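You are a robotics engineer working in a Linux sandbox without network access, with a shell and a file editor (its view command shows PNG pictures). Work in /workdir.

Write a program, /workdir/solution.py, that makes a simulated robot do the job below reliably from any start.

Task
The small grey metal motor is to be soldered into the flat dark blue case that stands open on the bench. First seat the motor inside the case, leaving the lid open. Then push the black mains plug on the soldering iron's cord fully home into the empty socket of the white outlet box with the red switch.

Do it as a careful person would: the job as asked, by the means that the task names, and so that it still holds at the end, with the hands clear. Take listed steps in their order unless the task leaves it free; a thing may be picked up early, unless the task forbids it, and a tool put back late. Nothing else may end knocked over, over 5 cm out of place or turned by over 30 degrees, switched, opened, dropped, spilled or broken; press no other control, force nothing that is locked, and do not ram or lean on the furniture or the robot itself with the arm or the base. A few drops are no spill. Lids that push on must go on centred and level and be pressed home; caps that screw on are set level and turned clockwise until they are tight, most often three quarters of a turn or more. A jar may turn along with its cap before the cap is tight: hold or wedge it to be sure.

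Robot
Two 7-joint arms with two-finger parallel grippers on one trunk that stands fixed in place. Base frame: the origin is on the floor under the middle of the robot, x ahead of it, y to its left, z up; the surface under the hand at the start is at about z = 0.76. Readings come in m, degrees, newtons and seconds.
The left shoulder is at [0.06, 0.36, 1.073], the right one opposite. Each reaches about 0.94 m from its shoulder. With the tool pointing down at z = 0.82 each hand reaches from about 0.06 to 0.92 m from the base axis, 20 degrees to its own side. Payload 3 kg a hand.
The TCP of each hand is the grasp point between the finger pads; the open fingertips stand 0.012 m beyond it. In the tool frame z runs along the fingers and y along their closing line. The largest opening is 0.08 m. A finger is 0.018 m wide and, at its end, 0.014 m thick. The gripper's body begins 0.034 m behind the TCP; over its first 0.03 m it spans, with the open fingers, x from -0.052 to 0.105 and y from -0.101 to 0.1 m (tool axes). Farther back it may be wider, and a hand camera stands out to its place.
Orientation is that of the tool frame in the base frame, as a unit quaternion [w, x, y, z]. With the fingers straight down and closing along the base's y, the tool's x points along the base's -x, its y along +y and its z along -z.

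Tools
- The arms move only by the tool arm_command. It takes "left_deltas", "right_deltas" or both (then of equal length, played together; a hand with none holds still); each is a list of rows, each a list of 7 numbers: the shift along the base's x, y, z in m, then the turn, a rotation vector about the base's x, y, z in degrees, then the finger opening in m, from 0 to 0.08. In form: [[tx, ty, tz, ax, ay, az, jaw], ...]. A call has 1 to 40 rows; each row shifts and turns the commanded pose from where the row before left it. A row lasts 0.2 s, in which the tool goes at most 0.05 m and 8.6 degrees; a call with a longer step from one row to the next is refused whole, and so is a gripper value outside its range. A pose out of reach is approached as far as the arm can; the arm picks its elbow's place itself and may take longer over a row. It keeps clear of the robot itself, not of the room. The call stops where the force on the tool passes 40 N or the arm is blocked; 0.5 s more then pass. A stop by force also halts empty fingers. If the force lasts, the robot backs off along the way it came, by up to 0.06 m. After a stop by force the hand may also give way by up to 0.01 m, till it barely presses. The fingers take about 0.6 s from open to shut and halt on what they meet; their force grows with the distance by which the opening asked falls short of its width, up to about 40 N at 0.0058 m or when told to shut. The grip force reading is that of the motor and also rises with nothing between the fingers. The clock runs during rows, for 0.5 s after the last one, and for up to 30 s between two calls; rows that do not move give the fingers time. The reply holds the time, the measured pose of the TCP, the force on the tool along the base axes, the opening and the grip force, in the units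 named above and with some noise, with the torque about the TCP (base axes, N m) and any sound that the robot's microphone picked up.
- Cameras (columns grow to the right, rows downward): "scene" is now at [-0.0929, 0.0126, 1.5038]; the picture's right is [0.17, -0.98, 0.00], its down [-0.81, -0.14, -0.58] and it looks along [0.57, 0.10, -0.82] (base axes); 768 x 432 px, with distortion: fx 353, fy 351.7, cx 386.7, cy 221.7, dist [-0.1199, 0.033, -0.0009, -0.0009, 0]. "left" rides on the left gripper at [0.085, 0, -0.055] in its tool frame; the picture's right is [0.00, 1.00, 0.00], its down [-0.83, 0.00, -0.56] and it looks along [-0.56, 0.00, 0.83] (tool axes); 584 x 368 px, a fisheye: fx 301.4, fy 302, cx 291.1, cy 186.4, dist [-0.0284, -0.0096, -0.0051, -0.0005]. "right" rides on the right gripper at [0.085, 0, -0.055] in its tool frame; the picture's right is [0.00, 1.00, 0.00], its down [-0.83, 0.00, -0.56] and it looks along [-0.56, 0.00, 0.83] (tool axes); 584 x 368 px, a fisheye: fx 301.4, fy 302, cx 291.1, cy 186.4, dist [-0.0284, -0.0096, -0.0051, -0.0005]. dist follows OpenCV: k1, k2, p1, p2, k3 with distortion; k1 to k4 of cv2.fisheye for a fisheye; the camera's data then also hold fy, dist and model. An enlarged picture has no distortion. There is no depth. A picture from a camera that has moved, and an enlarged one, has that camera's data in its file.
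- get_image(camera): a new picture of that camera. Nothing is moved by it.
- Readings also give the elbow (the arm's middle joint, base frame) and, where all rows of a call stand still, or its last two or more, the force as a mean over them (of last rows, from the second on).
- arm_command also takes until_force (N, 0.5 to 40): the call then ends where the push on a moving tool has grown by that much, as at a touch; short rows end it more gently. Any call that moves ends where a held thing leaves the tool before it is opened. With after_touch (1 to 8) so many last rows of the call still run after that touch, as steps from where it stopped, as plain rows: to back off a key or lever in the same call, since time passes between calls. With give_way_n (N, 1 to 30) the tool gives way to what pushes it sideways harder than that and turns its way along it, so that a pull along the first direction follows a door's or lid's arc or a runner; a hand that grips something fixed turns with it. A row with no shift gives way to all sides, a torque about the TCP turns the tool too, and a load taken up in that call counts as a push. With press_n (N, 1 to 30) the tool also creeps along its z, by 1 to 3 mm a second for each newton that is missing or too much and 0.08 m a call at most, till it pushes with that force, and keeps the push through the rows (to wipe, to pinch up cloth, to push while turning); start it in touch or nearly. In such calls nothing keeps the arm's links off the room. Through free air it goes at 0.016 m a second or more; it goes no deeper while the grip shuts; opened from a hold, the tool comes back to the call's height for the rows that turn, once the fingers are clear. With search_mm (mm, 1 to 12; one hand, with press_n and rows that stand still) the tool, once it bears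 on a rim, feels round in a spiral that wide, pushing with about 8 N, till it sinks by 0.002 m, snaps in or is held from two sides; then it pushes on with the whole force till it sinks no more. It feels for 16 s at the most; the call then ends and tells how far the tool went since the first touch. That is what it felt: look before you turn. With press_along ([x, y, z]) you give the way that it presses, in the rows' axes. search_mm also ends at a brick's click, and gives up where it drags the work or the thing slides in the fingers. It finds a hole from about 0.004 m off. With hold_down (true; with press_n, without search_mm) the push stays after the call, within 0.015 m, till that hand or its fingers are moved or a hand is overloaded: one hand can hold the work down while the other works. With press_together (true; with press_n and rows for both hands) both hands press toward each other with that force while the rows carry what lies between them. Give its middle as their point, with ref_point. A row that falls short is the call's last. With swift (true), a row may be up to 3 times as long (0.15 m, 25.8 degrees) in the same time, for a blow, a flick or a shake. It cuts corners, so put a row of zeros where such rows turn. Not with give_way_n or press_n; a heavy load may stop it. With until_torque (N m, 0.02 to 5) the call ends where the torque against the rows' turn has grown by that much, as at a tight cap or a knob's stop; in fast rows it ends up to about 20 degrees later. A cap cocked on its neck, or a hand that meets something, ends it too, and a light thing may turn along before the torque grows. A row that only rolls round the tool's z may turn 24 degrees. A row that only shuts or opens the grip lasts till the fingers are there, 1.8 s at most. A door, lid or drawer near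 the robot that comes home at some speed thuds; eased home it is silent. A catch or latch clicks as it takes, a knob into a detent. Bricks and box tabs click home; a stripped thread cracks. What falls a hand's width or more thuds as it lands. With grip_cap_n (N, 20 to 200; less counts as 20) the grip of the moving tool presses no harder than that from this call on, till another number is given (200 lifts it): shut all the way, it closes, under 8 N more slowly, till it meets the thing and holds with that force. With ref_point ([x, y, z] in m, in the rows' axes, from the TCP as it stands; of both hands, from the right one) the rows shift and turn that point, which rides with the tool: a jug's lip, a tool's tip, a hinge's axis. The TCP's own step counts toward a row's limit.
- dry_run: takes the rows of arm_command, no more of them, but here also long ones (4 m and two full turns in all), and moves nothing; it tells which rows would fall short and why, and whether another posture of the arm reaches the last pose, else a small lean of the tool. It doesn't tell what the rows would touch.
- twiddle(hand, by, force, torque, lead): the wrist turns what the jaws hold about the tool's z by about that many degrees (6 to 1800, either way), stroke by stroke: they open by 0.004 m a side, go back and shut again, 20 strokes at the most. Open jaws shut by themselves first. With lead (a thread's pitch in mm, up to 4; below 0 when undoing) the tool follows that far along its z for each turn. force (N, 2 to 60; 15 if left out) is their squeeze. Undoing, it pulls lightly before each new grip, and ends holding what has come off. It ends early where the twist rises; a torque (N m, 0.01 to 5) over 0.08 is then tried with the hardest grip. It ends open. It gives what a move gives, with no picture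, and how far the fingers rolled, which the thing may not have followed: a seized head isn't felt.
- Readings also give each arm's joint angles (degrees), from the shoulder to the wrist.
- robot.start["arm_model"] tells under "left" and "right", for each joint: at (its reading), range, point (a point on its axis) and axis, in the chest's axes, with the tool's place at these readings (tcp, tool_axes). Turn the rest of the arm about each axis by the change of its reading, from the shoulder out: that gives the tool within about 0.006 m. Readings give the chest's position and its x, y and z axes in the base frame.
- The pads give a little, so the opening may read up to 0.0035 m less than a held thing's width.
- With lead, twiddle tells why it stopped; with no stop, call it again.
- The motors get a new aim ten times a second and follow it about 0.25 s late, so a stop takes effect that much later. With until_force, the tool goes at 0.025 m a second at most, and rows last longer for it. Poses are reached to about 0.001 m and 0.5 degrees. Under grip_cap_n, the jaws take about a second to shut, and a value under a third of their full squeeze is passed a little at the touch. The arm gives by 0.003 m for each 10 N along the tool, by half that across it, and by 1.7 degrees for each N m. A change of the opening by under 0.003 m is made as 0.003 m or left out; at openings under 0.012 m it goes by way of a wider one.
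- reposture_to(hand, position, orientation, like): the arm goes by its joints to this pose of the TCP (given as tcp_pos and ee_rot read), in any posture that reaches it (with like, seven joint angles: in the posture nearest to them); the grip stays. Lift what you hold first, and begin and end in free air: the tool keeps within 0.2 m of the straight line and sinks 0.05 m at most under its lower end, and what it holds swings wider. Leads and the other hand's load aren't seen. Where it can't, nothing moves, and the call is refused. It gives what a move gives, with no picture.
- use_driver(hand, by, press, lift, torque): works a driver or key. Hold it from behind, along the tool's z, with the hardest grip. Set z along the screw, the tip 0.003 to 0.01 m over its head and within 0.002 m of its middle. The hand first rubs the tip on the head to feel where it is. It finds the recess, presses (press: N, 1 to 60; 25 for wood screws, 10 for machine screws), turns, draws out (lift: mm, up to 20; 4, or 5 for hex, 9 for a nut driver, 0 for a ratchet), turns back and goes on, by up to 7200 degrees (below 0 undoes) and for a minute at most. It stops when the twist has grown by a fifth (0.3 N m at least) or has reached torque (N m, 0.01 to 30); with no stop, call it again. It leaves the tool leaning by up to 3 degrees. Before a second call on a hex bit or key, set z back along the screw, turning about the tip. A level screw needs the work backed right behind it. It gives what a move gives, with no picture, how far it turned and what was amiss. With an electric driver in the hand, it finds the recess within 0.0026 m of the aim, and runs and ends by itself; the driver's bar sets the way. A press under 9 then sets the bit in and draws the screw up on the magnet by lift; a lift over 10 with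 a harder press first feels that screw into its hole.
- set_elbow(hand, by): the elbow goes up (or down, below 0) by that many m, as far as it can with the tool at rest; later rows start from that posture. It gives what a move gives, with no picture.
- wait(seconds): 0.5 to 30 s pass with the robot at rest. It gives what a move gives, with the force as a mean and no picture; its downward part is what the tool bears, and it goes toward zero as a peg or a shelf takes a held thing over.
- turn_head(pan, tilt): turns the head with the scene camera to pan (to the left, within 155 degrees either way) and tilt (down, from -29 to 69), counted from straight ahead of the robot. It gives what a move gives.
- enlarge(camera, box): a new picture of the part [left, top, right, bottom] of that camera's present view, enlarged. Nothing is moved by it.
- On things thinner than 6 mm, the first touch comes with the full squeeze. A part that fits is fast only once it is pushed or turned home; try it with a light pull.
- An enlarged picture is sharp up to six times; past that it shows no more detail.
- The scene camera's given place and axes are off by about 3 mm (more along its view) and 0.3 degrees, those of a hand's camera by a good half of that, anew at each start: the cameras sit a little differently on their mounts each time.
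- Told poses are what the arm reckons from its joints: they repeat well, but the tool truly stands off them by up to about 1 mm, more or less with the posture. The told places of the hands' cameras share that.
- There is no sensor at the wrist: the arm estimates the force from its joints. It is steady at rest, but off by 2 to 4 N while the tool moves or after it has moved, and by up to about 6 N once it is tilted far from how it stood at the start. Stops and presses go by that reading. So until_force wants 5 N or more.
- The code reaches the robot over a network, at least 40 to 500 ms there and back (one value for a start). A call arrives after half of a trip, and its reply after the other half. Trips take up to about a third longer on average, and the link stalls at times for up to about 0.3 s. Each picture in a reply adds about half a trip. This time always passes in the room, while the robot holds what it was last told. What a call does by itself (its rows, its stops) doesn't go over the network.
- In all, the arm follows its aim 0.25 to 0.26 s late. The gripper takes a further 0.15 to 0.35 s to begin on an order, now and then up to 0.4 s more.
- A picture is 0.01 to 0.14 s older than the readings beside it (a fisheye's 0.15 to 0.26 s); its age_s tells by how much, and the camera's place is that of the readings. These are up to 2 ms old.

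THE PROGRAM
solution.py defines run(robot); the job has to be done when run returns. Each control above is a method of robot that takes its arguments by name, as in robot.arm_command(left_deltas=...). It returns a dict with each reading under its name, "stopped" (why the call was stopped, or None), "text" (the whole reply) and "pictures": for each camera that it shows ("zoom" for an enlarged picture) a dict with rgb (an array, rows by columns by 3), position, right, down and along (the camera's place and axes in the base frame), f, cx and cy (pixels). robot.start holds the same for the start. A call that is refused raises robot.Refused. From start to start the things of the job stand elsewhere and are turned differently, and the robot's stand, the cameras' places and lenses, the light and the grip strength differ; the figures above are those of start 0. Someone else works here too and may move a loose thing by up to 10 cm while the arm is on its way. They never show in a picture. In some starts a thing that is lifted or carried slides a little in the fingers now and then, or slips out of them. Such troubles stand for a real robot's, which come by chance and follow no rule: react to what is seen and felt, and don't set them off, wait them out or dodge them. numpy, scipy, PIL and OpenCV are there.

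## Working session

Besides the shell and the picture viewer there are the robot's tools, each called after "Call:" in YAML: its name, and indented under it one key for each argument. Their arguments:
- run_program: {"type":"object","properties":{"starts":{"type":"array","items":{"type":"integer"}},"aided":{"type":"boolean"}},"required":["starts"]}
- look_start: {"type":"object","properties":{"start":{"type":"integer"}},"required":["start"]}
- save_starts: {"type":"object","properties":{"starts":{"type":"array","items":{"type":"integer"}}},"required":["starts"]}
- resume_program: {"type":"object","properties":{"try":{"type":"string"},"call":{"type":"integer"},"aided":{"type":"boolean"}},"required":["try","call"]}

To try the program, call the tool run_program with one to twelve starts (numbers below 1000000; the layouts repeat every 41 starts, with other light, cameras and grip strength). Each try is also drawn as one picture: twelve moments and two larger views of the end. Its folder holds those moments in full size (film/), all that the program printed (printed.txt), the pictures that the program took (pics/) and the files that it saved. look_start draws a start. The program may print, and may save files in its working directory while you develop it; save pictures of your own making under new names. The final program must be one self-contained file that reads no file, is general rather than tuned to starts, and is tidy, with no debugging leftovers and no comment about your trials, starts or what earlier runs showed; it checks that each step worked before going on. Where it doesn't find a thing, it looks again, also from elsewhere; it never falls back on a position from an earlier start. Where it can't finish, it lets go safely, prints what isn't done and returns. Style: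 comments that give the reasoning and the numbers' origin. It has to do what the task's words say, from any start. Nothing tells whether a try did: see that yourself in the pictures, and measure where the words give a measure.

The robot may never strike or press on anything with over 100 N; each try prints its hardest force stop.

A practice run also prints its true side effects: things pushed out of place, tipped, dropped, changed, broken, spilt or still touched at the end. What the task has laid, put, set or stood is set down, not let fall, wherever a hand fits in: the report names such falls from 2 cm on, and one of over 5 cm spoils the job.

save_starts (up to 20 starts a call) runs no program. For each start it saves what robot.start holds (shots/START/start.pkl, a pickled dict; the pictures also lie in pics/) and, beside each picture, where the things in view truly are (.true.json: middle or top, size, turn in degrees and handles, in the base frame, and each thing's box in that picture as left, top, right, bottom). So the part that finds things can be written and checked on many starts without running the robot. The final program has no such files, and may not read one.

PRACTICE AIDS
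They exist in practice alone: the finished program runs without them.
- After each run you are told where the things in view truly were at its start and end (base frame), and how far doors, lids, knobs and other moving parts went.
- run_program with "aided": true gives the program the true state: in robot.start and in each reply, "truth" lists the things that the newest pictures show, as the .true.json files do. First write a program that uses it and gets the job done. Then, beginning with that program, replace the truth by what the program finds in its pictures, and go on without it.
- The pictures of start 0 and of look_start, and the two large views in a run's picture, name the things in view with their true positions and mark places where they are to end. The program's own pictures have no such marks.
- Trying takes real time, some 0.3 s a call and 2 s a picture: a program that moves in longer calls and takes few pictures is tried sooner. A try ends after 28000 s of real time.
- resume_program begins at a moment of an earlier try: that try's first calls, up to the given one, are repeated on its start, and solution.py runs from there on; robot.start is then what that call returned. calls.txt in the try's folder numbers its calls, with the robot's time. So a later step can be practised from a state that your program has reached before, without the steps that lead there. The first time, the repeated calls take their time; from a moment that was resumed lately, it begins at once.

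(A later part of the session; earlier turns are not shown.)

```bash
cd /workdir && cat src/c_rig.py src/d_scene.py
```

```text
# --------------------------------------------------------------- the robot

class Rig:
    """The robot's controls in terms of poses and routes."""

    def __init__(self, robot):
        self.robot = robot
        self.now = robot.start
        chest = np.array(robot.start["chest position"])
        self.models = {h: ArmModel(robot.start["arm_model"][h], chest, side) for h, side in SIDE.items()}
        self.heading = {h: 180.0 * side for h, side in SIDE.items()}
        self.jaw = dict.fromkeys(SIDE, 0.08)
        self.aim = {h: self.pose(h) for h in SIDE}       # the commanded poses
        self.snapped = False

    def call(self, control, **arguments):
        try:
            reply = getattr(self.robot, control)(**arguments)
        except self.robot.Refused as refusal:
            raise Setback(f"{control} was refused: {refusal}") from None
        if "left_tcp_pos" in reply:
            self.now = reply
        self.snapped |= "snap" in reply["text"]
        return reply

    def pose(self, hand):
        """The measured pose, its heading counted on through whole turns."""
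        w, x, y, z = self.now[hand + "_ee_rot"]
        axes = Rot.from_quat([x, y, z, w]).as_matrix()
        pose = pose_of(self.now[hand + "_tcp_pos"] + PAD * axes[:, 2], axes)
        pose[3] = self.heading[hand] + wrap(pose[3] - self.heading[hand])
        return pose

    def joints(self, hand):
        return np.array(self.now[hand + "_joint angles"])

    def load(self, hand):
        """The force on the tool and the torque about the TCP, as two rows."""
        return np.array([self.now[hand + "_contact_force"], self.now[hand + "_moment"]])

    def gap(self, hand):
        return self.now[hand + "_finger_gap"]

    def rows(self, hand, poses):
        axes = tool_axes(poses)
        turns = np.degrees(Rot.from_matrix(axes[1:] @ axes[:-1].swapaxes(1, 2)).as_rotvec())
        return np.c_[np.diff(tool_point(poses), axis=0), turns, np.full(len(turns), self.jaw[hand])].tolist()

    def move(self, hand, route, speed=0.2, touch=None):
        """Follow the route from the measured pose, which also takes out what the
        last move fell short. With touch (N), stop at a contact and say so. A row
        lasts 0.2 s and may turn 8.6 degrees; a call takes 40 of them."""
        route = [self.pose(hand), *route]
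        poses = np.r_[[route[0]], sample(route, 0.2 * speed, min(7.0, 60 * speed))]
        for first in range(0, len(poses) - 1, 40):
            part = poses[first:first + 41]
            limit = {"until_force": touch} if touch else {}
            reply = self.call("arm_command", **{hand + "_deltas": self.rows(hand, part)}, **limit)
            self.heading[hand] = (part[:, 3].min() + part[:, 3].max()) / 2
            reached = self.pose(hand)
            self.heading[hand], self.aim[hand] = reached[3], reached
            if touch and "as much as was asked" in (reply["stopped"] or ""):
                return True
            if reply["stopped"]:
                raise Setback(reply["stopped"])
            if np.linalg.norm((reached - part[-1]) * [1, 1, 1, 0.003, 0.003, 0.003]) > 0.02:
                raise Setback("the hand fell short of its goal")
        return False

    def settle(self, hand, pose):
        """Go to the pose, and correct until it is met within half a millimetre."""
        for _ in range(3):
            self.move(hand, [pose, pose], speed=0.04)
            if np.linalg.norm((self.pose(hand) - pose)[:3]) < 0.0005:
                break

    def nudge(self, hand, change):
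        """Change the commanded pose slowly, in contact, and wait for the force."""
        goal = self.aim[hand] + change
        poses = np.r_[[self.aim[hand]], sample([self.aim[hand], goal], 0.003, 1.0), [goal, goal]]
        reply = self.call("arm_command", **{hand + "_deltas": self.rows(hand, poses)})
        self.aim[hand] = self.pose(hand) if reply["stopped"] else goal

    def unload(self, hand):
        """Take the commanded pose back to where the hand is. A hand that lets
        go while it presses would leap onto what lies under it."""
        for _ in range(3):
            give = self.pose(hand) - self.aim[hand]
            if np.linalg.norm(give[:3]) < 0.0015:
                break
            self.nudge(hand, give)

    def grip(self, hand, opening, force=200):
        self.jaw[hand] = opening
        self.call("arm_command", **{hand + "_deltas": [[0] * 6 + [opening]]}, grip_cap_n=force)
        return self.gap(hand)

    def swing(self, hand, pose):
        """Go to a pose by the joints, which also unwinds the arm."""
        x, y, z, w = Rot.from_matrix(tool_axes(pose)).as_quat()
        self.call("reposture_to", hand=hand, position=tool_point(pose).tolist(), orientation=[w, x, y, z],
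                  like=self.models[hand].posture(pose).tolist())
        self.heading[hand], self.aim[hand] = pose[3], pose

    def can_follow(self, hand, route):
        """The robot's own word on a route; it also knows where its body is."""
        route = [self.pose(hand), *route]
        poses = np.r_[[route[0]], sample(route, 0.3, 45)]
        reply = self.call("dry_run", **{hand + "_deltas": self.rows(hand, poses)[:40]})
        return "would fall short" not in reply["text"]

    def picture(self, camera):
        return self.call("get_image", camera=camera)["pictures"][camera]


# --------------------------------------------------------------- the scene

# How the plug sits in the hand: its pins' tips in the tool frame, from the
# pads, and the hand's pitch at which the pins point straight down.
Held = namedtuple("Held", "tips pitch")

# How far off a first guess may be, and how much of a thing's outline must show.
# A thing matches by 0.6 to 0.95; something else by about 0.5 at most, or 0.65 if
# only one camera sees it. The motor in the case is fainter, as it mirrors the blue.
SPREAD = {"case": np.array([0.03, 0.03, 20, 10]),
          "motor": np.array([0.01, 0.01, 0.01, 40, 0.01, 6]),
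          "plug": np.array([0.01, 0.01, 0.01, 30, 12, 12])}
SURE_MATCH, GOOD_MATCH, FAINT_MATCH = 0.72, 0.5, 0.3
# The ways to lie, as (roll, tilt): on the pins, leaning, on each face.
POSTURES = {"motor": [(0, 0), (0, 90)],
            "plug": [(0, 0), (0, -50), (0, 30), (0, -90), (90, 0), (-90, 0), (180, 0)]}


def grid(low, high, step, z):
    xs, ys = (np.arange(a, b, step) for a, b in zip(low, high))
    return np.stack(np.meshgrid(xs, ys, [z], indexing="ij"), -1)[:, :, 0]


def peaks(score, spots, count):
    tops = (score == ndimage.maximum_filter(score, 9)) & (score > 0)
    return spots[tops][np.argsort(-score[tops])[:count]]


def mat_tint(picture):
    """The mat's redness and blueness: it is the bright part of the bench."""
    spots = grid((0.3, -0.3), (0.9, 0.3), 0.005, BENCH)
    colours = np.array([sample_image(picture, image, spots) for image in log_colours(picture["rgb"])])
    return np.median(colours[1:, colours[0] > np.nanpercentile(colours[0], 65)], axis=1)


def find_holes(shot, near, reach):
    """The socket (x, y, z, yaw) and the spacing that its two holes seem to have,
    or None. On a map of the plate they are round dark spots 5.4 mm wide."""
    cell = 0.00025
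    spots = grid(near[:2] - reach, near[:2] + reach, cell, PLATE_TOP)
    light = np.nan_to_num(shot.at(shot.light, spots), nan=9)
    dark = ndimage.grey_closing(light, round(0.009 / cell) | 1) - light > 0.5
    _, _, boxes, middles = cv2.connectedComponentsWithStats(dark.astype(np.uint8))
    sides, filled = boxes[:, 2:4] * cell, boxes[:, 4] / boxes[:, 2:4].prod(1)
    holes = spots[0, 0, :2] + cell * middles[((sides > 0.0035) & (sides < 0.009)).all(1) & (filled > 0.6), ::-1]
    for a, b in itertools.permutations(holes, 2):
        if b[1] > a[1] and abs(np.linalg.norm(b - a) - PIN_SPACING) < 0.002:
            return np.r_[(a + b) / 2, PLATE_TOP, bearing(b - a) - 90], np.linalg.norm(b - a)
    return None


class Scene:
    """What the cameras tell of the bench."""

    def __init__(self, rig):
        self.rig, self.tints, self.close_shots = rig, {}, {}
        self.expected = {}      # where the motor and the plug were last seen or put
        self.doubted = []       # places where one of them seemed to be, to no avail
        self.case_doubted = np.full(2, np.inf)
        self.head = self.head_error = None
        self.socket = self.case = self.motor = self.plug = None
        self.cord = self.clutter = np.zeros((0, 3))

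    # ---- taking pictures

    def shot(self, camera, picture, target):
        """The task puts a hand's camera some 2 mm off, and the head's 3 mm and
        0.3 degrees. That turn is taken out as soon as it is known."""
        if camera == "scene" and self.head_error is not None:
            picture = dict(picture, **{axis: self.head_error @ picture[axis] for axis in ("right", "down", "along")})
        if camera not in self.tints:
            self.tints[camera] = mat_tint(picture)
        poses = {hand: self.rig.pose(hand) for hand in SIDE}
        hands = [(tool_point(pose), tool_axes(pose), hand_boxes(self.rig.gap(hand))) for hand, pose in poses.items()]
        return Shot(camera, picture, self.tints[camera], target, hands, 0.004 if camera == "scene" else 0.002)

    def look(self, camera, target):
        return self.shot(camera, self.rig.picture(camera), target)

    def enlarge(self, shot, target, radius):
        """What lies round the target, enlarged; the shot itself if it isn't in it."""
        size, middle = np.array(shot.light.shape[::-1]) - 1, project(shot.picture, target)
        if not ((middle > 0) & (middle < size)).all():
            return shot
        half = np.minimum(max(40, shot.picture["f"] * radius / np.linalg.norm(target - shot.eye)), size / 2)
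        middle = np.clip(middle, half, size - half)
        box = np.r_[middle - half, middle + half].astype(int).tolist()
        return self.shot(shot.camera, self.rig.call("enlarge", camera=shot.camera, box=box)["pictures"]["zoom"], target)

    # ---- what is known to stand on the bench

    def at_outlet(self, place):
        """A point given from the middle of the socket's face, x away from the robot."""
        return self.socket[:3] + np.array(place) @ turn("z", self.socket[3]).T

    def in_case(self, points):
        local = (points[..., :2] - self.case[:2]) @ turn("z", self.case[2])[:2, :2]
        return (np.abs(local) < CASE[:2] / 2).all(-1)

    def floor(self, points):
        """The height of what lies under the points; at the socket, of the holes' ends."""
        off = np.abs(points[..., :2] - self.socket[:2]).max(-1)
        on_plate = PLATE_TOP - PIN_LENGTH * (off < 0.006)
        return np.where(off < PLATE_HALF, on_plate, BENCH + CASE_FLOOR * self.in_case(points))

    def blocks(self, thing):
        """What may hide a thing; the things are found in this order."""
        blocks = [block(self.at_outlet(OUTLET_MIDDLE), turn("z", self.socket[3]), OUTLET),
                  block(self.at_outlet(UP * -0.008), turn("z", self.socket[3]), np.array([0.08, 0.08, 0.01]))]
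        if thing == "case":
            return blocks
        case, axes = self.case, turn("z", self.case[2])
        blocks.append(block(on_lid(case, np.zeros(3)), axes @ turn("y", -case[3]), LID))
        for outward in np.r_[np.eye(3)[:2], -np.eye(3)[:2]]:
            blocks.append(block(on_case(case, (outward + UP) * CASE / 2), axes, CASE * (outward == 0)))
        for name, size in (("plug", PLUG), ("motor", MOTOR)):
            if thing == name:
                break
            if (pose := getattr(self, name)) is not None:
                blocks.append(block(pose[:3], thing_axes(pose), size))
        return blocks

    def obstacles(self, *extras, lid=True):
        """Points on the case, on the outlet, and on the extras that are named."""
        points = [wall_skin(self.case), self.at_outlet(box_skin(OUTLET, 0.01) + OUTLET_MIDDLE)]
        points += [lid_skin(self.case)] * lid
        for name in extras:
            thing = getattr(self, name)
            if name in ("cord", "clutter"):
                points.append(thing)
            elif thing is not None:
                points.append(thing[:3] + box_skin(PLUG if name == "plug" else MOTOR) @ thing_axes(thing).T)
        return np.concatenate(points)

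    # ---- finding things

    def find_socket(self):
        """The switch is red with white round it; the holes lie next to it. The head
        looks at the far part of the bench, and to either side if need be."""
        spots = grid((0.5, -0.6), (1.15, 0.6), 0.003, PLATE_TOP)
        for pan in (0, -20, 20):
            self.rig.call("turn_head", pan=pan, tilt=46)
            whole = self.look("scene", np.array([0.85, 0, PLATE_TOP]))
            white = (np.abs(whole.cool - 0.27) < 0.15) & (whole.light > np.median(whole.light))
            red, white = (np.nan_to_num(whole.at(image * 1.0, spots)) for image in (whole.red > 0.5, white))
            for switch in peaks(ndimage.gaussian_filter(red, 1.5) * ndimage.gaussian_filter(white, 6), spots, 4):
                found = find_holes(self.enlarge(whole, switch, 0.08), switch, SWITCH_OFFSET + 0.03)
                if found and abs(np.linalg.norm(found[0][:3] - switch) - SWITCH_OFFSET) < 0.015:
                    self.socket, self.head = found[0], whole.eye
                    return
        raise Setback("the outlet isn't to be seen")

    def align_head(self, shots):
        """The hands' cameras place the socket better than the head's, which tells
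        how that one is turned."""
        found = [find_holes(self.enlarge(shot, self.socket[:3], 0.05), self.socket, 0.035) for shot in shots]
        if any(found):
            before, self.socket = self.socket, np.mean([holes[0] for holes in found if holes], axis=0)
            sights = unit(np.array([before, self.socket])[:, :3] - self.head)
            self.head_error = Rot.from_rotvec(np.cross(*sights)).as_matrix()

    def likely_places(self, thing, shots):
        """Where the shots agree on a blot of the thing's colour and size."""
        radius, height = {"case": (0.045, 0.012), "plug": (0.018, 0.026), "motor": (0.011, 0.012)}[thing]
        spots = grid((0.25, -0.45), (self.socket[0] + 0.08, 0.45), 0.003, BENCH)
        spots[..., 2] = height + (BENCH if thing == "case" else self.floor(spots))
        total, views = np.zeros((2, *spots.shape[:2]))
        for shot in shots:
            values = shot.at((shot.cool > 0.5) * 1.0 if thing == "case" else shot.looks[thing], spots)
            seen = np.isfinite(values) & ~shot.hidden(spots, self.blocks(thing))
            total, views = total + np.where(seen, values, 0), views + seen
        inner, outer = (ndimage.gaussian_filter(total / (views + 0.5), share * radius / 0.003) for share in (0.55, 1.3))
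        return peaks(inner - outer, spots, 2 if thing == "case" else 8)

    def starts(self, thing, place):
        """Poses to try at a place: each posture at rest there, turned all round."""
        if thing == "case":
            return [np.r_[place[:2], yaw, lid] for lid in (LID_OPEN, 50) for yaw in range(0, 360, 20)]
        poses = np.array([np.r_[place[:2], 0, yaw, posture]
                          for posture in POSTURES[thing] for yaw in range(0, 360, 45)])
        poses[:, 2] = self.floor(place) - np.concatenate(convex_parts(thing, poses), 1)[..., 2].min(1)
        return poses

    def refit(self, thing, pose, shots, windows):
        floor = None if thing == "case" else self.floor(pose)
        return fit(thing, pose, SPREAD[thing], shots, self.blocks(thing), windows, floor)

    def best_fit(self, thing, starts, shots, windows):
        rough = sorted((self.refit(thing, start, shots, windows) for start in starts), key=Fit.worth)
        return max((self.refit(thing, found.pose, shots, FINE) for found in rough[-5:]), key=Fit.worth)

    def merit(self, thing, found):
        """Above 0 if enough of the outline is in view, and enough of that matches.
        In a single view many a dark thing would pass, so more is asked of it."""
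        needed = GOOD_MATCH if found.views > 1 else SURE_MATCH
        if thing == "motor" and self.in_case(found.pose):
            needed = FAINT_MATCH
        doubts = sum(np.linalg.norm((found.pose[:3] - place)[:2]) < 0.03 for place in self.doubted if thing != "case")
        return min(found.match - needed, 10 * (found.seen - 0.06)) * 0.3 ** doubts

    def guesses(self, thing, wide):
        """Places to look at, each with the merit that ends the search there."""
        if thing in self.expected:
            yield self.expected[thing], 0.05
        rough = [max((self.refit(thing, start, wide, COARSE) for start in self.starts(thing, place)[:3]), key=Fit.worth)
                 for place in self.likely_places(thing, wide)]
        for found in sorted(rough, key=lambda found: -self.merit(thing, found))[:4]:
            yield found.pose[:3], 0.2

    def find(self, thing, whole, wide):
        """The motor's or the plug's pose from enlarged shots of the guesses, or None."""
        best, pose = 0, None
        for guess, enough in self.guesses(thing, wide):
            close = [self.enlarge(shot, guess, 0.06) for shot in whole]
            found = self.best_fit(thing, self.starts(thing, guess), close, COARSE)
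            if self.merit(thing, found) > best:
                best, pose, self.close_shots[thing] = self.merit(thing, found), found.pose, close
            if best > enough:
                break
        if pose is not None:
            self.expected[thing] = pose[:3]
        return pose

    def survey(self, plug_wanted):
        """Place everything from the head's and both hands' cameras. Returns the
        name of a thing that is needed and wasn't found, or None."""
        middle = np.array([self.socket[0] - 0.3, self.socket[1], BENCH])
        whole = [self.look(hand, middle) for hand in SIDE]
        if self.case is None and self.head_error is None:
            self.align_head(whole)
        whole.append(self.look("scene", middle))
        wide = [*whole[:2], self.enlarge(whole[2], middle, 0.33)]
        starts = [start for place in self.likely_places("case", wide) for start in self.starts("case", place)]
        found = starts and self.best_fit("case", starts, wide, BROAD + COARSE)
        if not found or self.merit("case", found) < 0:
            return "case"
        self.case = found.pose
        self.plug = self.find("plug", whole, wide)
        self.motor = self.find("motor", whole, wide)
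        self.map_the_rest(wide)
        return "motor" if self.motor is None else "plug" if plug_wanted and self.plug is None else None

    def carve(self, cells, shots, marks, slack):
        """Which cells two shots see marked and none sees clear, give or take the
        slack. Where a known thing is in the line of sight, a shot has no say."""
        known = self.blocks("rest") + [block(on_case(self.case, np.zeros(3)), turn("z", self.case[2]), CASE)]
        widths = [round(2 * slack * shot.looseness / shot.pixel) | 1 for shot in shots]
        values = np.array([shot.at(ndimage.maximum_filter(marked * 1.0, width), cells)
                           for shot, marked, width in zip(shots, marks, widths)])
        taken = (values > 0.5).sum(0) >= 2
        values = np.where([shot.hidden(2 * cells[taken] - shot.eye, known) for shot in shots], np.nan, values[:, taken])
        taken[taken] = ((values > 0.5).sum(0) >= 2) & ~(values <= 0.5).any(0)
        return taken

    def map_the_rest(self, shots):
        """Clutter is what isn't bench-coloured, stands on the bench and is 15 mm
        wide or more. The cord is what is dark and grey, and lies apart from that."""
        cells = np.stack([grid((0.3, -0.45), (self.socket[0] + 0.2, 0.45), 0.005, BENCH + z)
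                          for z in np.arange(0.003, 0.13, 0.007)], 2)
        foreign = [(shot.cool > 0.24) | (np.abs(shot.red - 0.1) > 0.27) | (shot.shade > 0.9) for shot in shots]
        solid = self.carve(cells, shots, foreign, 0.5)
        solid = np.logical_and.accumulate(ndimage.binary_opening(solid, np.ones((3, 3, 1))), axis=2)
        self.clutter = cells[solid & ~ndimage.binary_erosion(solid) & (np.indices(solid.shape).sum(0) % 2 == 0)]
        low, grey = cells[:, :, :6], [(shot.looks["plug"] > 0.22) & (shot.shade > 0.35) for shot in shots]
        beside_clutter = ndimage.binary_dilation(solid[:, :, :1], np.ones((7, 7, 1)))
        self.cord = low[self.carve(low, shots, grey, 1.2) & ~beside_clutter]

    # ---- looking again

    def moved(self, thing, shot):
        """Whether a shot that has enough of the thing's place in view shows it gone
        or shifted. The case is often seen only in part, and then fits more loosely."""
        known = getattr(self, thing)
        found = self.refit(thing, known, [shot], COARSE)
        before, after = np.concatenate(convex_parts(thing, np.array([known, found.pose])), 1)
        shift = np.linalg.norm(after - before, axis=1).mean()
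        if thing == "case":
            return found.seen > 0.25 and (found.match < FAINT_MATCH or (found.match > SURE_MATCH and shift > 0.012))
        return found.seen > 0.04 and (found.match < FAINT_MATCH or shift > 0.008)

    def confirm(self, hand, thing=None):
        """Raise a setback if the hand's camera shows the thing or the case moved. A case
        that seemed moved before, but was found in the same place, isn't doubted again."""
        shot = self.look(hand, self.rig.pose(hand)[:3] - UP * 0.03)
        if thing and self.moved(thing, shot):
            raise Setback(f"the {thing} isn't where it was")
        if np.linalg.norm(self.case[:2] - self.case_doubted) > 0.005 and self.moved("case", shot):
            self.case_doubted = self.case[:2]
            raise Setback("the case isn't where it was")

    def look_closely(self, hand, thing):
        """Add a close shot from the hand to those that the thing was placed by."""
        known = getattr(self, thing)
        shot = self.enlarge(self.look(hand, known[:3]), known[:3], 0.05)
        found = self.refit(thing, known, [shot], COARSE)
        needed = FAINT_MATCH if self.in_case(known) else GOOD_MATCH
        if found.seen > 0.04 and (found.match < needed or np.linalg.norm((found.pose - known)[:2]) > 0.008):
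            self.doubted.append(known[:3])
            raise Setback(f"the {thing} isn't where it was")
        self.close_shots[thing].append(shot)
        starts = [known, known + [0, 0, 0, 180, 0, 0]] if thing == "motor" else [known]
        setattr(self, thing, self.best_fit(thing, starts, self.close_shots[thing], COARSE).pose)

    def plug_at_hand(self, hand, starts):
        """The plug's pose as this hand's camera sees it; the other hand's camera,
        from the side, adds the tilt."""
        middle = starts[0][:3]
        shots = [self.enlarge(self.look(camera, middle), middle, 0.05) for camera in (hand, other(hand))]
        shots[0].looseness, shots[1].looseness = 0.0001, 0.004
        spread, blocks = np.array([0.008, 0.003, 0.008, 2, 2, 15]), self.blocks("plug")
        found = max((fit("plug", start, spread, shots, blocks, COARSE + FINE) for start in starts), key=Fit.worth)
        if found.match < FAINT_MATCH:
            raise Setback("the plug isn't to be seen at the fingers")
        return found.pose

    def held_plug(self, hand):
        """How the plug sits in the hand."""
        pose = self.rig.pose(hand)
        middle = pose[:3] + tool_axes(pose) @ [0.008, 0, 0.004]
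        plug = self.plug_at_hand(hand, [np.r_[middle, pose[3], 0, tilt] for tilt in range(-20, 76, 10)])
        pins = thing_axes(plug) @ TIPS
        tilt = np.degrees(np.arctan2(pins @ level(pose[3]), -pins[2]))
        return Held(tool_axes(pose).T @ (plug[:3] + pins - pose[:3]), pose[4] - tilt)

    def place_socket(self, hand):
        """Place the socket anew, in depth too, by the camera that sees the plug in
        the fingers: that camera's own error then drops out. False if it can't."""
        shot = self.enlarge(self.look(hand, self.socket[:3]), self.socket[:3], 0.03)
        if holes := find_holes(shot, self.socket, 0.02):
            self.socket = np.r_[shot.eye + (holes[0][:3] - shot.eye) * PIN_SPACING / holes[1], holes[0][3]]
        return holes is not None

    def plug_standing(self, depth):
        return np.r_[self.at_outlet(-TIPS - UP * depth), self.socket[3], 0, 0]

    def plug_depth(self, hand):
        """How deep the pins are in the socket."""
        starts = [self.plug_standing(depth) for depth in (0.005, 0.011, 0.017)]
        return self.plug_standing(0)[2] - self.plug_at_hand(hand, starts)[2]

    # ---- what follows from it

    def motor_in_case(self):
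        """Lying on the floor, its middle is 15 mm over the bench; on the rim, 22 or more."""
        return self.in_case(self.motor) and self.motor[2] < BENCH + 0.0205

    def plug_in_socket(self):
        return self.plug is not None and np.abs(self.plug - self.plug_standing(PIN_LENGTH))[:3].max() < 0.007

    def cord_bearing(self, pose):
        """The pose's bearing from the case, counted on along the cord. That comes
        from the left, and reaches the right either in front of the case or behind."""
        angle, offsets = bearing(pose[:2] - self.case[:2]), self.cord[:, :2] - self.case[:2]
        near = bearing(offsets[np.linalg.norm(offsets, axis=1) < 0.17])
        in_front = (np.abs(near) > 150).sum() > max(8, (np.abs(near) < 30).sum())
        return angle + 360 * (angle < -135 or (angle < 0 and in_front))
```

```bash
cd /workdir && cat src/e_job.py && sed -n 1,330p src/f_steps.py
```

```text
# ---------------------------------------------------------------- planning

# A leg is a route, the boxes that travel along it, and the room it must have.
# A plan's first leg leads over the thing, its second down to it and up again.
# One that only moves the thing aside tells how it ends: (heading, pitch).
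Leg = namedtuple("Leg", "route boxes least")
Plan = namedtuple("Plan", "cost hand opening legs grasp aside", defaults=[None])
OutletWay = namedtuple("OutletWay", "waiting arc before route")
CLOSE, CLEAR = 0.002, 0.010     # least room next to a thing, and on the way
BRUSHING = -0.005               # the model of the wrist is about that much too large
HOVER = BENCH + 0.15            # the fingertips then pass 4 cm over the lid
CARRY = BENCH + 0.13            # lower, as a thing may slip out
PITCHES = (-30, -20, -10, 0, 15, 30, 45)        # further back, the camera meets the bench
MOTOR_AHEAD = 0.004             # pads off the motor's middle: more room at the lid

# A box in the tool frame round each thing, however it is held, and the gaps that
# the fingers may read on it: its widths, less the 3.5 mm that the pads give.
MOTOR_LOAD = np.array([[(-0.022, 0.022), (-0.012, 0.012), (-0.010, 0.020)]])
PLUG_LOAD = np.array([[(-0.035, 0.035), (-0.018, 0.018), (-0.015, 0.040)]])
MOTOR_GAPS, PLUG_GAPS = (0.017, 0.036), (0.031, 0.0368)


def windings(pose, hand):
    """The pose with each count of whole turns that the wrist, helped by the
    arm, might manage; the model has the last word."""
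    for turns in range(-2, 3):
        heading = wrap(pose[3]) + 360 * turns
        if -110 < heading * SIDE[hand] < 310:
            yield np.r_[pose[:3], heading, pose[4:]]


def apart(pose, goal):
    """How far two poses differ, 5 degrees counting as 0.01 m."""
    return np.linalg.norm((pose - goal) * [1, 1, 1, 0.002, 0.002, 0.002])


def tightness(room):
    """The cost of passing close by: nothing from 15 mm on, 1 at a touch."""
    return max(0.0, 1 - room / 0.015)


def way_out(pose, boxes, obstacles, case):
    """The best of a few ways out of a grasp: its room, and two shifts from the
    pose. The first keeps the thing between the fingers until they are past it.
    Leaning away from the lid is preferred near it, as that keeps the cord off it."""
    lid, (_, across, along) = lid_skin(case), tool_axes(pose).T
    away = pose[:3] - lid[np.linalg.norm(lid - pose[:3], axis=1).argmin()]
    ways = [UP, -along, unit(UP + 0.45 * unit(away * [1, 1, 0]))]
    if np.linalg.norm(away) < 0.08:
        ways.reverse()
    choices = []
    for rank, way in enumerate(ways):
        free = 0.03 * unit(way - (way @ across) * across)
        shifts = [0 * free, free / 2, free, free + 0.02 * way, free + 0.04 * way, free + 0.06 * way]
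        room = min(hand_room(shifted(pose, shift), boxes, obstacles) for shift in shifts)
        choices.append((min(room, 0.015) - 0.001 * rank, room, free, shifts[-1]))
    return max(choices, key=lambda choice: choice[0])[1:]


def pad_lift(pitch):
    """How high the pads' middle must be for the lowest corner of the 18 mm
    pads to stay 3 mm over what the thing lies on."""
    angle = np.radians(abs(pitch))
    return 0.009 * (np.cos(angle) + np.sin(angle)) + 0.003


def held_as(tips, pitch):
    """The hold on an upright plug whose tips lie there from the pads."""
    return Held(pitched(pitch).T @ tips, pitch)


def swung(held, pitch):
    """The hold after the plug has swung between the pads to that pitch."""
    return Held(turn("y", held.pitch - pitch) @ held.tips, pitch)


# ----------------------------------------------------------------- the job

class Job:
    """The steps of the job, and the rounds of looking and doing that lead through them."""

    def __init__(self, robot):
        self.rig = Rig(robot)
        self.seen = Scene(self.rig)
        self.failed_grasps = []
        self.middle = 0.0       # the y about which the work lies
        self.carried = None     # the boxes round what a hand holds in the air
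        self.motor_laid = self.plug_pushed = False

    # ---- getting about

    def transit(self, hand, goal):
        """A route over everything on the bench. The hand turns with the fingers
        straight down, where it reaches equally far at every heading."""
        model, start = self.rig.models[hand], self.rig.pose(hand)
        if apart(goal, start) < 0.08 and start[2] > HOVER - 0.01:
            return list(np.linspace(start, goal, 5))
        over = [model.drawn_in(upright(raised(end, HOVER + 0.03))) for end in (start, goal)]
        return [start, raised(start, HOVER), *over, goal]

    def go(self, hand, goal):
        """Take the empty hand to a pose in free air; by its joints if a straight
        way is out of the wrist's range."""
        if apart(self.rig.pose(hand), goal) < 0.01:
            return
        self.rig.jaw[hand] = 0.08
        route = self.transit(hand, goal)
        if self.rig.can_follow(hand, route[1:]):
            self.rig.move(hand, route[1:] + [goal], speed=0.24)
        else:
            self.rig.move(hand, [self.rig.models[hand].drawn_in(raised(route[0], HOVER + 0.1))])
            self.rig.swing(hand, goal)

    def inner_first(self, hands):
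        """The hand that is further across moves first, as it may block the other."""
        return sorted(hands, key=lambda hand: SIDE[hand] * (self.rig.pose(hand)[1] - self.middle))

    def rest(self, *hands):
        """Beside the shoulders: out of the other arm's way and of the head's view."""
        for hand in self.inner_first(hands):
            self.go(hand, np.array([0.36, 0.56 * SIDE[hand], 1.08, 115 * SIDE[hand], -20, 0]))

    def survey(self):
        """Look at the bench from the head and from both sides; from 0.3 m up, the
        hands' cameras take in all of it. What isn't found is looked for again
        from further forward and from further back."""
        if self.seen.socket is None:
            self.rest(*SIDE)
            self.seen.find_socket()
        x, self.middle = self.seen.socket[:2]
        for back, aside in ((0.28, 0.21), (0.17, 0.17), (0.44, 0.24)):
            for hand in self.inner_first(SIDE):
                pose = np.array([x - back, self.middle + aside * SIDE[hand], 1.05, 90 * SIDE[hand], 0, 0])
                self.go(hand, self.rig.models[hand].drawn_in(pose))
            missing = self.seen.survey(plug_wanted=self.motor_laid)
            if not missing:
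                return
        raise Setback(f"the {missing} isn't to be seen")

    def withdraw(self, hand):
        """Let go, opening only by 6 mm a side, and leave the bench."""
        rig = self.rig
        rig.unload(hand)
        if rig.jaw[hand] == 0:
            rig.grip(hand, rig.gap(hand) + 0.013)
        self.carried = None
        pose, model = rig.pose(hand), rig.models[hand]
        if pose[2] < CARRY - 0.005:
            _, free, out = way_out(pose, hand_boxes(rig.jaw[hand]), self.seen.obstacles(), self.seen.case)
            if model.overreach(shifted(pose, out)) > 0:
                free, out = UP * 0.03, UP * 0.09
            free, out = shifted(pose, free), shifted(pose, out)
            rig.move(hand, [free, out, model.drawn_in(raised(out, HOVER))], speed=0.08)

    def free_spots(self, hand, heading, pitch, boxes, obstacles):
        """Hand poses on the bench, with their cost. Best is a near one where the
        hand has room, and the thing room to topple and be taken again. Each is
        also offered with half the turn, for a wrist that can't do more."""
        pose, steps = self.rig.pose(hand), np.arange(-0.21, 0.22, 0.03)
        for dx, dy, share in itertools.product(steps, steps, (1, 0.5)):
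            spot = np.r_[pose[:2] + [dx, dy], BENCH + 0.01, pose[3] + share * (heading - pose[3]), share * pitch, 0]
            if 0.33 < spot[0] < self.seen.socket[0] - 0.1 and self.rig.models[hand].overreach(spot) < -0.02:
                room = min(hand_room(raised(spot, BENCH + z), boxes, obstacles) for z in (0.025, 0.06, 0.1))
                around = np.linalg.norm(obstacles[:, :2] - spot[:2], axis=1).min()
                yield 5 * np.hypot(dx, dy) - 200 * min(room, CLEAR) - 20 * min(around, 0.09) - 2 * share, spot

    def set_down(self, hand, heading, pitch):
        """Lower what the hand holds onto a free spot; failing that, straight down."""
        rig, pose, model = self.rig, self.rig.pose(hand), self.rig.models[hand]
        boxes = np.r_[hand_boxes(0.05), self.carried]
        obstacles = self.seen.obstacles("clutter", "cord", *self.seen.expected)
        spots = list(self.free_spots(hand, heading, pitch, boxes, obstacles))
        for least in (CLOSE, OUT_OF_REACH):
            plans = []
            for cost, spot in spots:
                over = [model.drawn_in(raised(end, CARRY)) for end in (pose, upright((pose + spot) / 2), spot)]
                legs = [Leg([pose, shifted(pose, UP * 0.02), over[0]], boxes, OUT_OF_REACH),
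                        Leg([*over, raised(spot, BENCH + 0.06)], boxes, least)]
                plans.append(Plan(cost, hand, 0.0, legs, None))
            if plan := self.choose(plans, obstacles):
                rig.move(hand, [pose for leg in plan.legs for pose in leg.route[1:]], speed=0.1)
                break
        rig.move(hand, [shifted(rig.pose(hand), UP * (BENCH + 0.01 - rig.pose(hand)[2]))], speed=0.02, touch=6)
        self.withdraw(hand)

    def let_go(self):
        """Leave nothing in the hands, and the hands in free air."""
        for hand in SIDE:
            if self.rig.jaw[hand] == 0:
                self.rig.nudge(hand, np.zeros(6))       # fingers that lost hold shut meanwhile
                if self.carried is not None and self.rig.gap(hand) > 0.012:
                    self.rig.unload(hand)
                    self.set_down(hand, *self.rig.pose(hand)[3:5])
        for hand in SIDE:
            self.withdraw(hand)

    # ---- choosing a grasp

    def choose(self, plans, obstacles):
        """The cheapest plan that the model and the robot can both follow. Plans are
        rehearsed in batches, until none of the rest promises to be much cheaper."""
        plans, passed = sorted(plans, key=lambda plan: plan.cost)[:600], []
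        while plans or passed:
            if passed and (not plans or passed[0].cost <= plans[0].cost + 0.15):
                plan = passed.pop(0)
                if self.rig.can_follow(plan.hand, [pose for leg in plan.legs for pose in leg.route[1:]]):
                    return plan
                continue
            batch = [plan for plan in plans if (plan.hand, len(plan.legs)) == (plans[0].hand, len(plans[0].legs))][:20]
            plans = [plan for plan in plans if not any(plan is taken for taken in batch)]
            passed = sorted(passed + self.rehearse(batch, obstacles), key=lambda plan: plan.cost)
        return None

    def rehearse(self, batch, obstacles):
        """Those of one hand's plans that pass on the model, at their full cost."""
        hand = batch[0].hand
        joints = self.rig.joints(hand)
        for i in range(len(batch[0].legs)):
            legs = [plan.legs[i] for plan in batch]
            joints, rooms = try_routes(self.rig.models[hand], joints, [leg.route for leg in legs],
                                       [leg.boxes for leg in legs], obstacles)
            fits = rooms > legs[0].least
            batch = [plan._replace(cost=plan.cost + 0.3 * tightness(room - legs[0].least))
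                     for plan, room, fit in zip(batch, rooms, fits) if fit]
            joints = joints[fits]
            if not batch:
                break
        return batch

    def pick_plans(self, hand, grasp, cost, openings, obstacles):
        """Plans up to the lift for one grasp: over to it, and down and up. A narrow
        opening, a long way and a grasp like one that failed all add to the cost."""
        for opening in openings:
            boxes = hand_boxes(opening)
            if self.rig.models[hand].overreach(grasp) > 0 or hand_room(grasp, boxes, obstacles) < CLOSE:
                continue
            room, free, out = way_out(grasp, boxes, obstacles, self.seen.case)
            if room < CLOSE:
                continue
            extra = tightness(room) + 15 * (openings[0] - opening)
            extra += 0.5 * sum(np.abs(wrap(failed - grasp)[3:5]).max() < 8 for failed in self.failed_grasps) ** 2
            for wound in windings(grasp, hand):
                near, back = shifted(wound, free), shifted(wound, out)
                there = self.transit(hand, raised(back, HOVER))
                legs = [Leg(there, hand_boxes(0.08), CLEAR),
                        Leg([there[-1], back, near, wound, near, back], boxes, CLOSE)]
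                yield Plan(cost + extra + 0.3 * min(apart(there[0], there[-1]), 0.4), hand, opening, legs, wound)

    def fetch(self, thing, make_plan, gaps, load):
        """Go over the thing, plan anew from a close look, and take it; it may be
        moved until the last moment. Returns the plan with the rest of the way."""
        rig, looked_with = self.rig, None
        self.rest(*SIDE)
        for _ in range(5):
            plan = make_plan()
            if plan is None:
                self.seen.doubted.append(self.seen.expected[thing])
                raise Setback(f"found no way to take the {thing}")
            hand, (hover, back, near) = plan.hand, plan.legs[1].route[:3]
            if hand == looked_with and apart(rig.pose(hand), hover) < 0.05:
                break
            self.rest(other(hand))
            rig.jaw[hand] = 0.08
            rig.move(hand, plan.legs[0].route[1:] + [hover], speed=0.24)
            self.seen.look_closely(hand, thing)
            looked_with = hand
        else:
            raise Setback(f"no way to take the {thing} holds up to a close look")
        rig.jaw[hand] = plan.opening
        rig.move(hand, [hover, hover, back, back], speed=0.12)
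        rig.move(hand, [near, near], speed=0.08)
        self.failed_grasps.append(plan.grasp)       # until it is known to hold
        self.seen.confirm(hand, thing)
        if rig.move(hand, [plan.grasp], speed=0.025, touch=10) and (rig.pose(hand) - plan.grasp)[2] > 0.004:
            raise Setback(f"the fingers met something above the {thing}")
        if not gaps[0] < rig.grip(hand, 0.0) < gaps[1]:
            raise Setback(f"the fingers didn't close on the {thing} as they should")
        self.failed_grasps.pop()
        self.carried = load
        del self.seen.expected[thing]
        rig.move(hand, [near, back], speed=0.08)
        return plan

    # ---- the motor

    def motor_places(self, obstacles):
        """Hand poses that lay the motor down near the middle of the case, as
        (cost, pose, the two shifts out). The hand is far wider than the case, so
        its long side must run along the lid, and it leans away from it."""
        places, boxes = [], hand_boxes(0.036)
        for heading, pitch, x in itertools.product((0, -25, 25, 180, 155, 205), PITCHES, (0.002, 0.008, 0.013)):
            spot = np.array([x, 0, CASE_FLOOR + pad_lift(pitch)]) + MOTOR_AHEAD * level(heading)
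            pose = np.r_[on_case(self.seen.case, spot), self.seen.case[2] + heading, pitch, 0]
            if hand_room(pose, boxes, obstacles) > 0.004:
                room, free, out = way_out(pose, boxes, obstacles, self.seen.case)
                if room > 0.004:
                    places.append((1.5 * tightness(room) + 15 * x + 0.1 * (heading % 180 != 0), pose, free, out))
        return places

    def motor_carries(self, plan, places):
        """The plan, carried on to each of the places."""
        model, boxes, start = self.rig.models[plan.hand], hand_boxes(0.036), plan.legs[1].route[-1]
        for cost, place, free, out in places:
            # A motor that is let go askew drops at one end: 4 mm at 15 degrees.
            askew = abs(place[4] - plan.grasp[4])
            if askew > 16 or model.overreach(place) > 0:
                continue
            for wound in windings(shifted(place, UP * 0.012 * np.sin(np.radians(askew))), plan.hand):
                above, lifted = raised(shifted(wound, out), CARRY), raised(start, CARRY)
                turned = np.r_[lifted[:3], wound[3], 0, 0]
                way = [start, lifted, model.drawn_in(upright(lifted)), model.drawn_in((turned + above) / 2), above]
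                legs = [Leg(way, np.r_[boxes, MOTOR_LOAD], CLEAR),
                        Leg([above, shifted(wound, out), shifted(wound, free), wound], boxes, CLOSE)]
                yield plan._replace(cost=plan.cost + cost + 0.02 * askew + 0.001 * abs(wound[3] - start[3]),
                                    legs=plan.legs + legs)

    def motor_plan(self):
        """Across the motor's body if there is room, else by its ends. The plug
        and the cord come to no harm if brushed, so they are given up last. If no
        grasp suits the case, the motor is first moved to a freer place."""
        motor = self.seen.motor
        for soft in (("clutter", "plug", "cord"), ("clutter", "plug"), ("plug",), ()):
            obstacles, picks = self.seen.obstacles(*soft), []
            for hand, aside, pitch in itertools.product(SIDE, (0, 180, 90, 270), PITCHES):
                by_ends = aside % 180 != 0
                spot = motor[:3] + UP * (pad_lift(pitch) - MOTOR_RADIUS)
                spot += level(motor[3]) * MOTOR_SHAFT / 2 if by_ends else level(motor[3] + aside) * MOTOR_AHEAD
                cost = 0.3 + 0.9 * by_ends + 0.004 * abs(pitch) - 0.5 * SIDE[hand] * motor[1]
                picks += self.pick_plans(hand, np.r_[spot, motor[3] + aside, pitch, 0], cost,
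                                         (0.046,) if by_ends else (0.04, 0.03), obstacles)
            places = self.motor_places(obstacles)
            plan = self.choose([plan for pick in picks for plan in self.motor_carries(pick, places)], obstacles)
            if plan:
                return plan
        return self.choose([pick._replace(aside=pick.grasp[3:5]) for pick in picks], obstacles)

    def seat_motor(self):
        """Carry the motor to the case and lower it until it touches the floor."""
        rig = self.rig
        # One that fell into the case is laid anew, but counts if it can't be taken.
        self.motor_laid = self.seen.motor_in_case() and self.motor_plan() is None
        if self.motor_laid:
            return None
        plan = self.fetch("motor", self.motor_plan, MOTOR_GAPS, MOTOR_LOAD)
        if plan.aside is not None:
            return self.set_down(plan.hand, *plan.aside)
        hand, (_, out, near, place) = plan.hand, plan.legs[3].route
        for route, speed in ((plan.legs[2].route[1:], 0.15), ([out, (out + near) / 2], 0.08), ([near], 0.08)):
            rig.move(hand, route + route[-1:], speed)
            self.seen.confirm(hand)
        # Aimed 2 mm into the floor, so that the motor is surely down. Resting
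        # on the case's rim, it would stop 12 mm short.
        rig.move(hand, [shifted(place, UP * -0.002)], speed=0.02, touch=6)
        if rig.gap(hand) < 0.015 or (rig.pose(hand) - place)[2] > 0.01:
            raise Setback("the motor didn't come down on the case's floor")
        rig.grip(hand, rig.gap(hand) + 0.012)
        self.carried, self.motor_laid = None, True
        self.seen.expected["motor"] = place[:3] - MOTOR_AHEAD * level(place[3])
        rig.move(hand, [near, out, raised(out, HOVER)], speed=0.08)

    # ---- the way of the plug

    def pose_for(self, held, tips, tilt=0.0):
        """The hand pose that brings the pins' tips to a place at the outlet, the
        plug being tilted by so much (pins forward)."""
        pose = np.r_[0, 0, 0, self.seen.socket[3], held.pitch + tilt, 0]
        pose[:3] = self.seen.at_outlet(tips) - tool_axes(pose) @ held.tips
        return pose

    def least_pitch(self, hand, held, slack=0.0):
        """The least pitch at which the hand, swung about the pads, would reach
        the plug in the socket. Past 56 degrees the reach grows no more."""
        seated = self.pose_for(held, (0, 0, -PIN_LENGTH))
        pitches = [pitch for pitch in range(10, 57)
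                   if self.rig.models[hand].overreach(np.r_[seated[:4], pitch, 0]) < slack]
        return min(pitches, default=None)

    def swing_arc(self, held, wanted, y):
        """The poses that swing the plug between the pads by pushing its pins
        against the plate's front edge: an arc about the tips, which stay 9 mm
        under the plate's top. It goes 25 degrees at most before the next look."""
        pitch = np.clip(held.pitch + 35, wanted - 14, wanted - 4)
        first = pitch - held.pitch
        last = max(first - 25, pitch - wanted) - 3      # pads and arm give by 3 degrees
        edge = np.array([-PLATE_HALF - PIN_RADIUS, y, -0.009])
        arc = [self.pose_for(swung(held, pitch - tilt), edge + [0.0005, 0, 0], tilt)
               for tilt in np.linspace(first, last, 4)]
        return [self.pose_for(held, edge - [0.005, 0, 0], first), *arc]

    def outlet_way(self, hand, joints, held, wanted, least_room=0.0):
        """The poses at the outlet: waiting where the hand's camera looks down on
        the holes, swinging the plug to the wanted pitch, and coming in low over
        the plate, whose edge then holds the cord back. They are shifted aside or
        up if the lid is in the way; None if that doesn't give the least room."""
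        ready, ways = swung(held, wanted), []
        for y, x, z, before in ((0, -0.068, 0.045, (-0.05, 0, 0.004)), (0.028, -0.068, 0.045, (-0.045, 0.025, 0.004)),
                                (-0.028, -0.068, 0.045, (-0.045, -0.025, 0.004)), (0, -0.06, 0.08, (-0.01, 0, 0.025))):
            waiting = np.r_[self.seen.at_outlet([x, y, z]), self.seen.socket[3], wanted, 0]
            arc, last = [waiting] * 5, waiting
            if held.pitch < wanted:
                arc, last = self.swing_arc(held, wanted, y), self.swing_arc(swung(held, wanted - 8), wanted, y)[0]
            inward = [self.pose_for(ready, tips) for tips in (before, (0, 0, 0.004), (0, 0, -0.011))]
            ways.append(OutletWay(waiting, arc, inward[0], [waiting, arc[0], last, waiting, *inward]))
        rooms = try_routes(self.rig.models[hand], joints, [way.route for way in ways],
                           [hand_boxes(PLUG[1])] * len(ways), lid_skin(self.seen.case))[1]
        return ways[np.argmax(np.minimum(rooms, 0.012))] if rooms.max() > least_room else None
```

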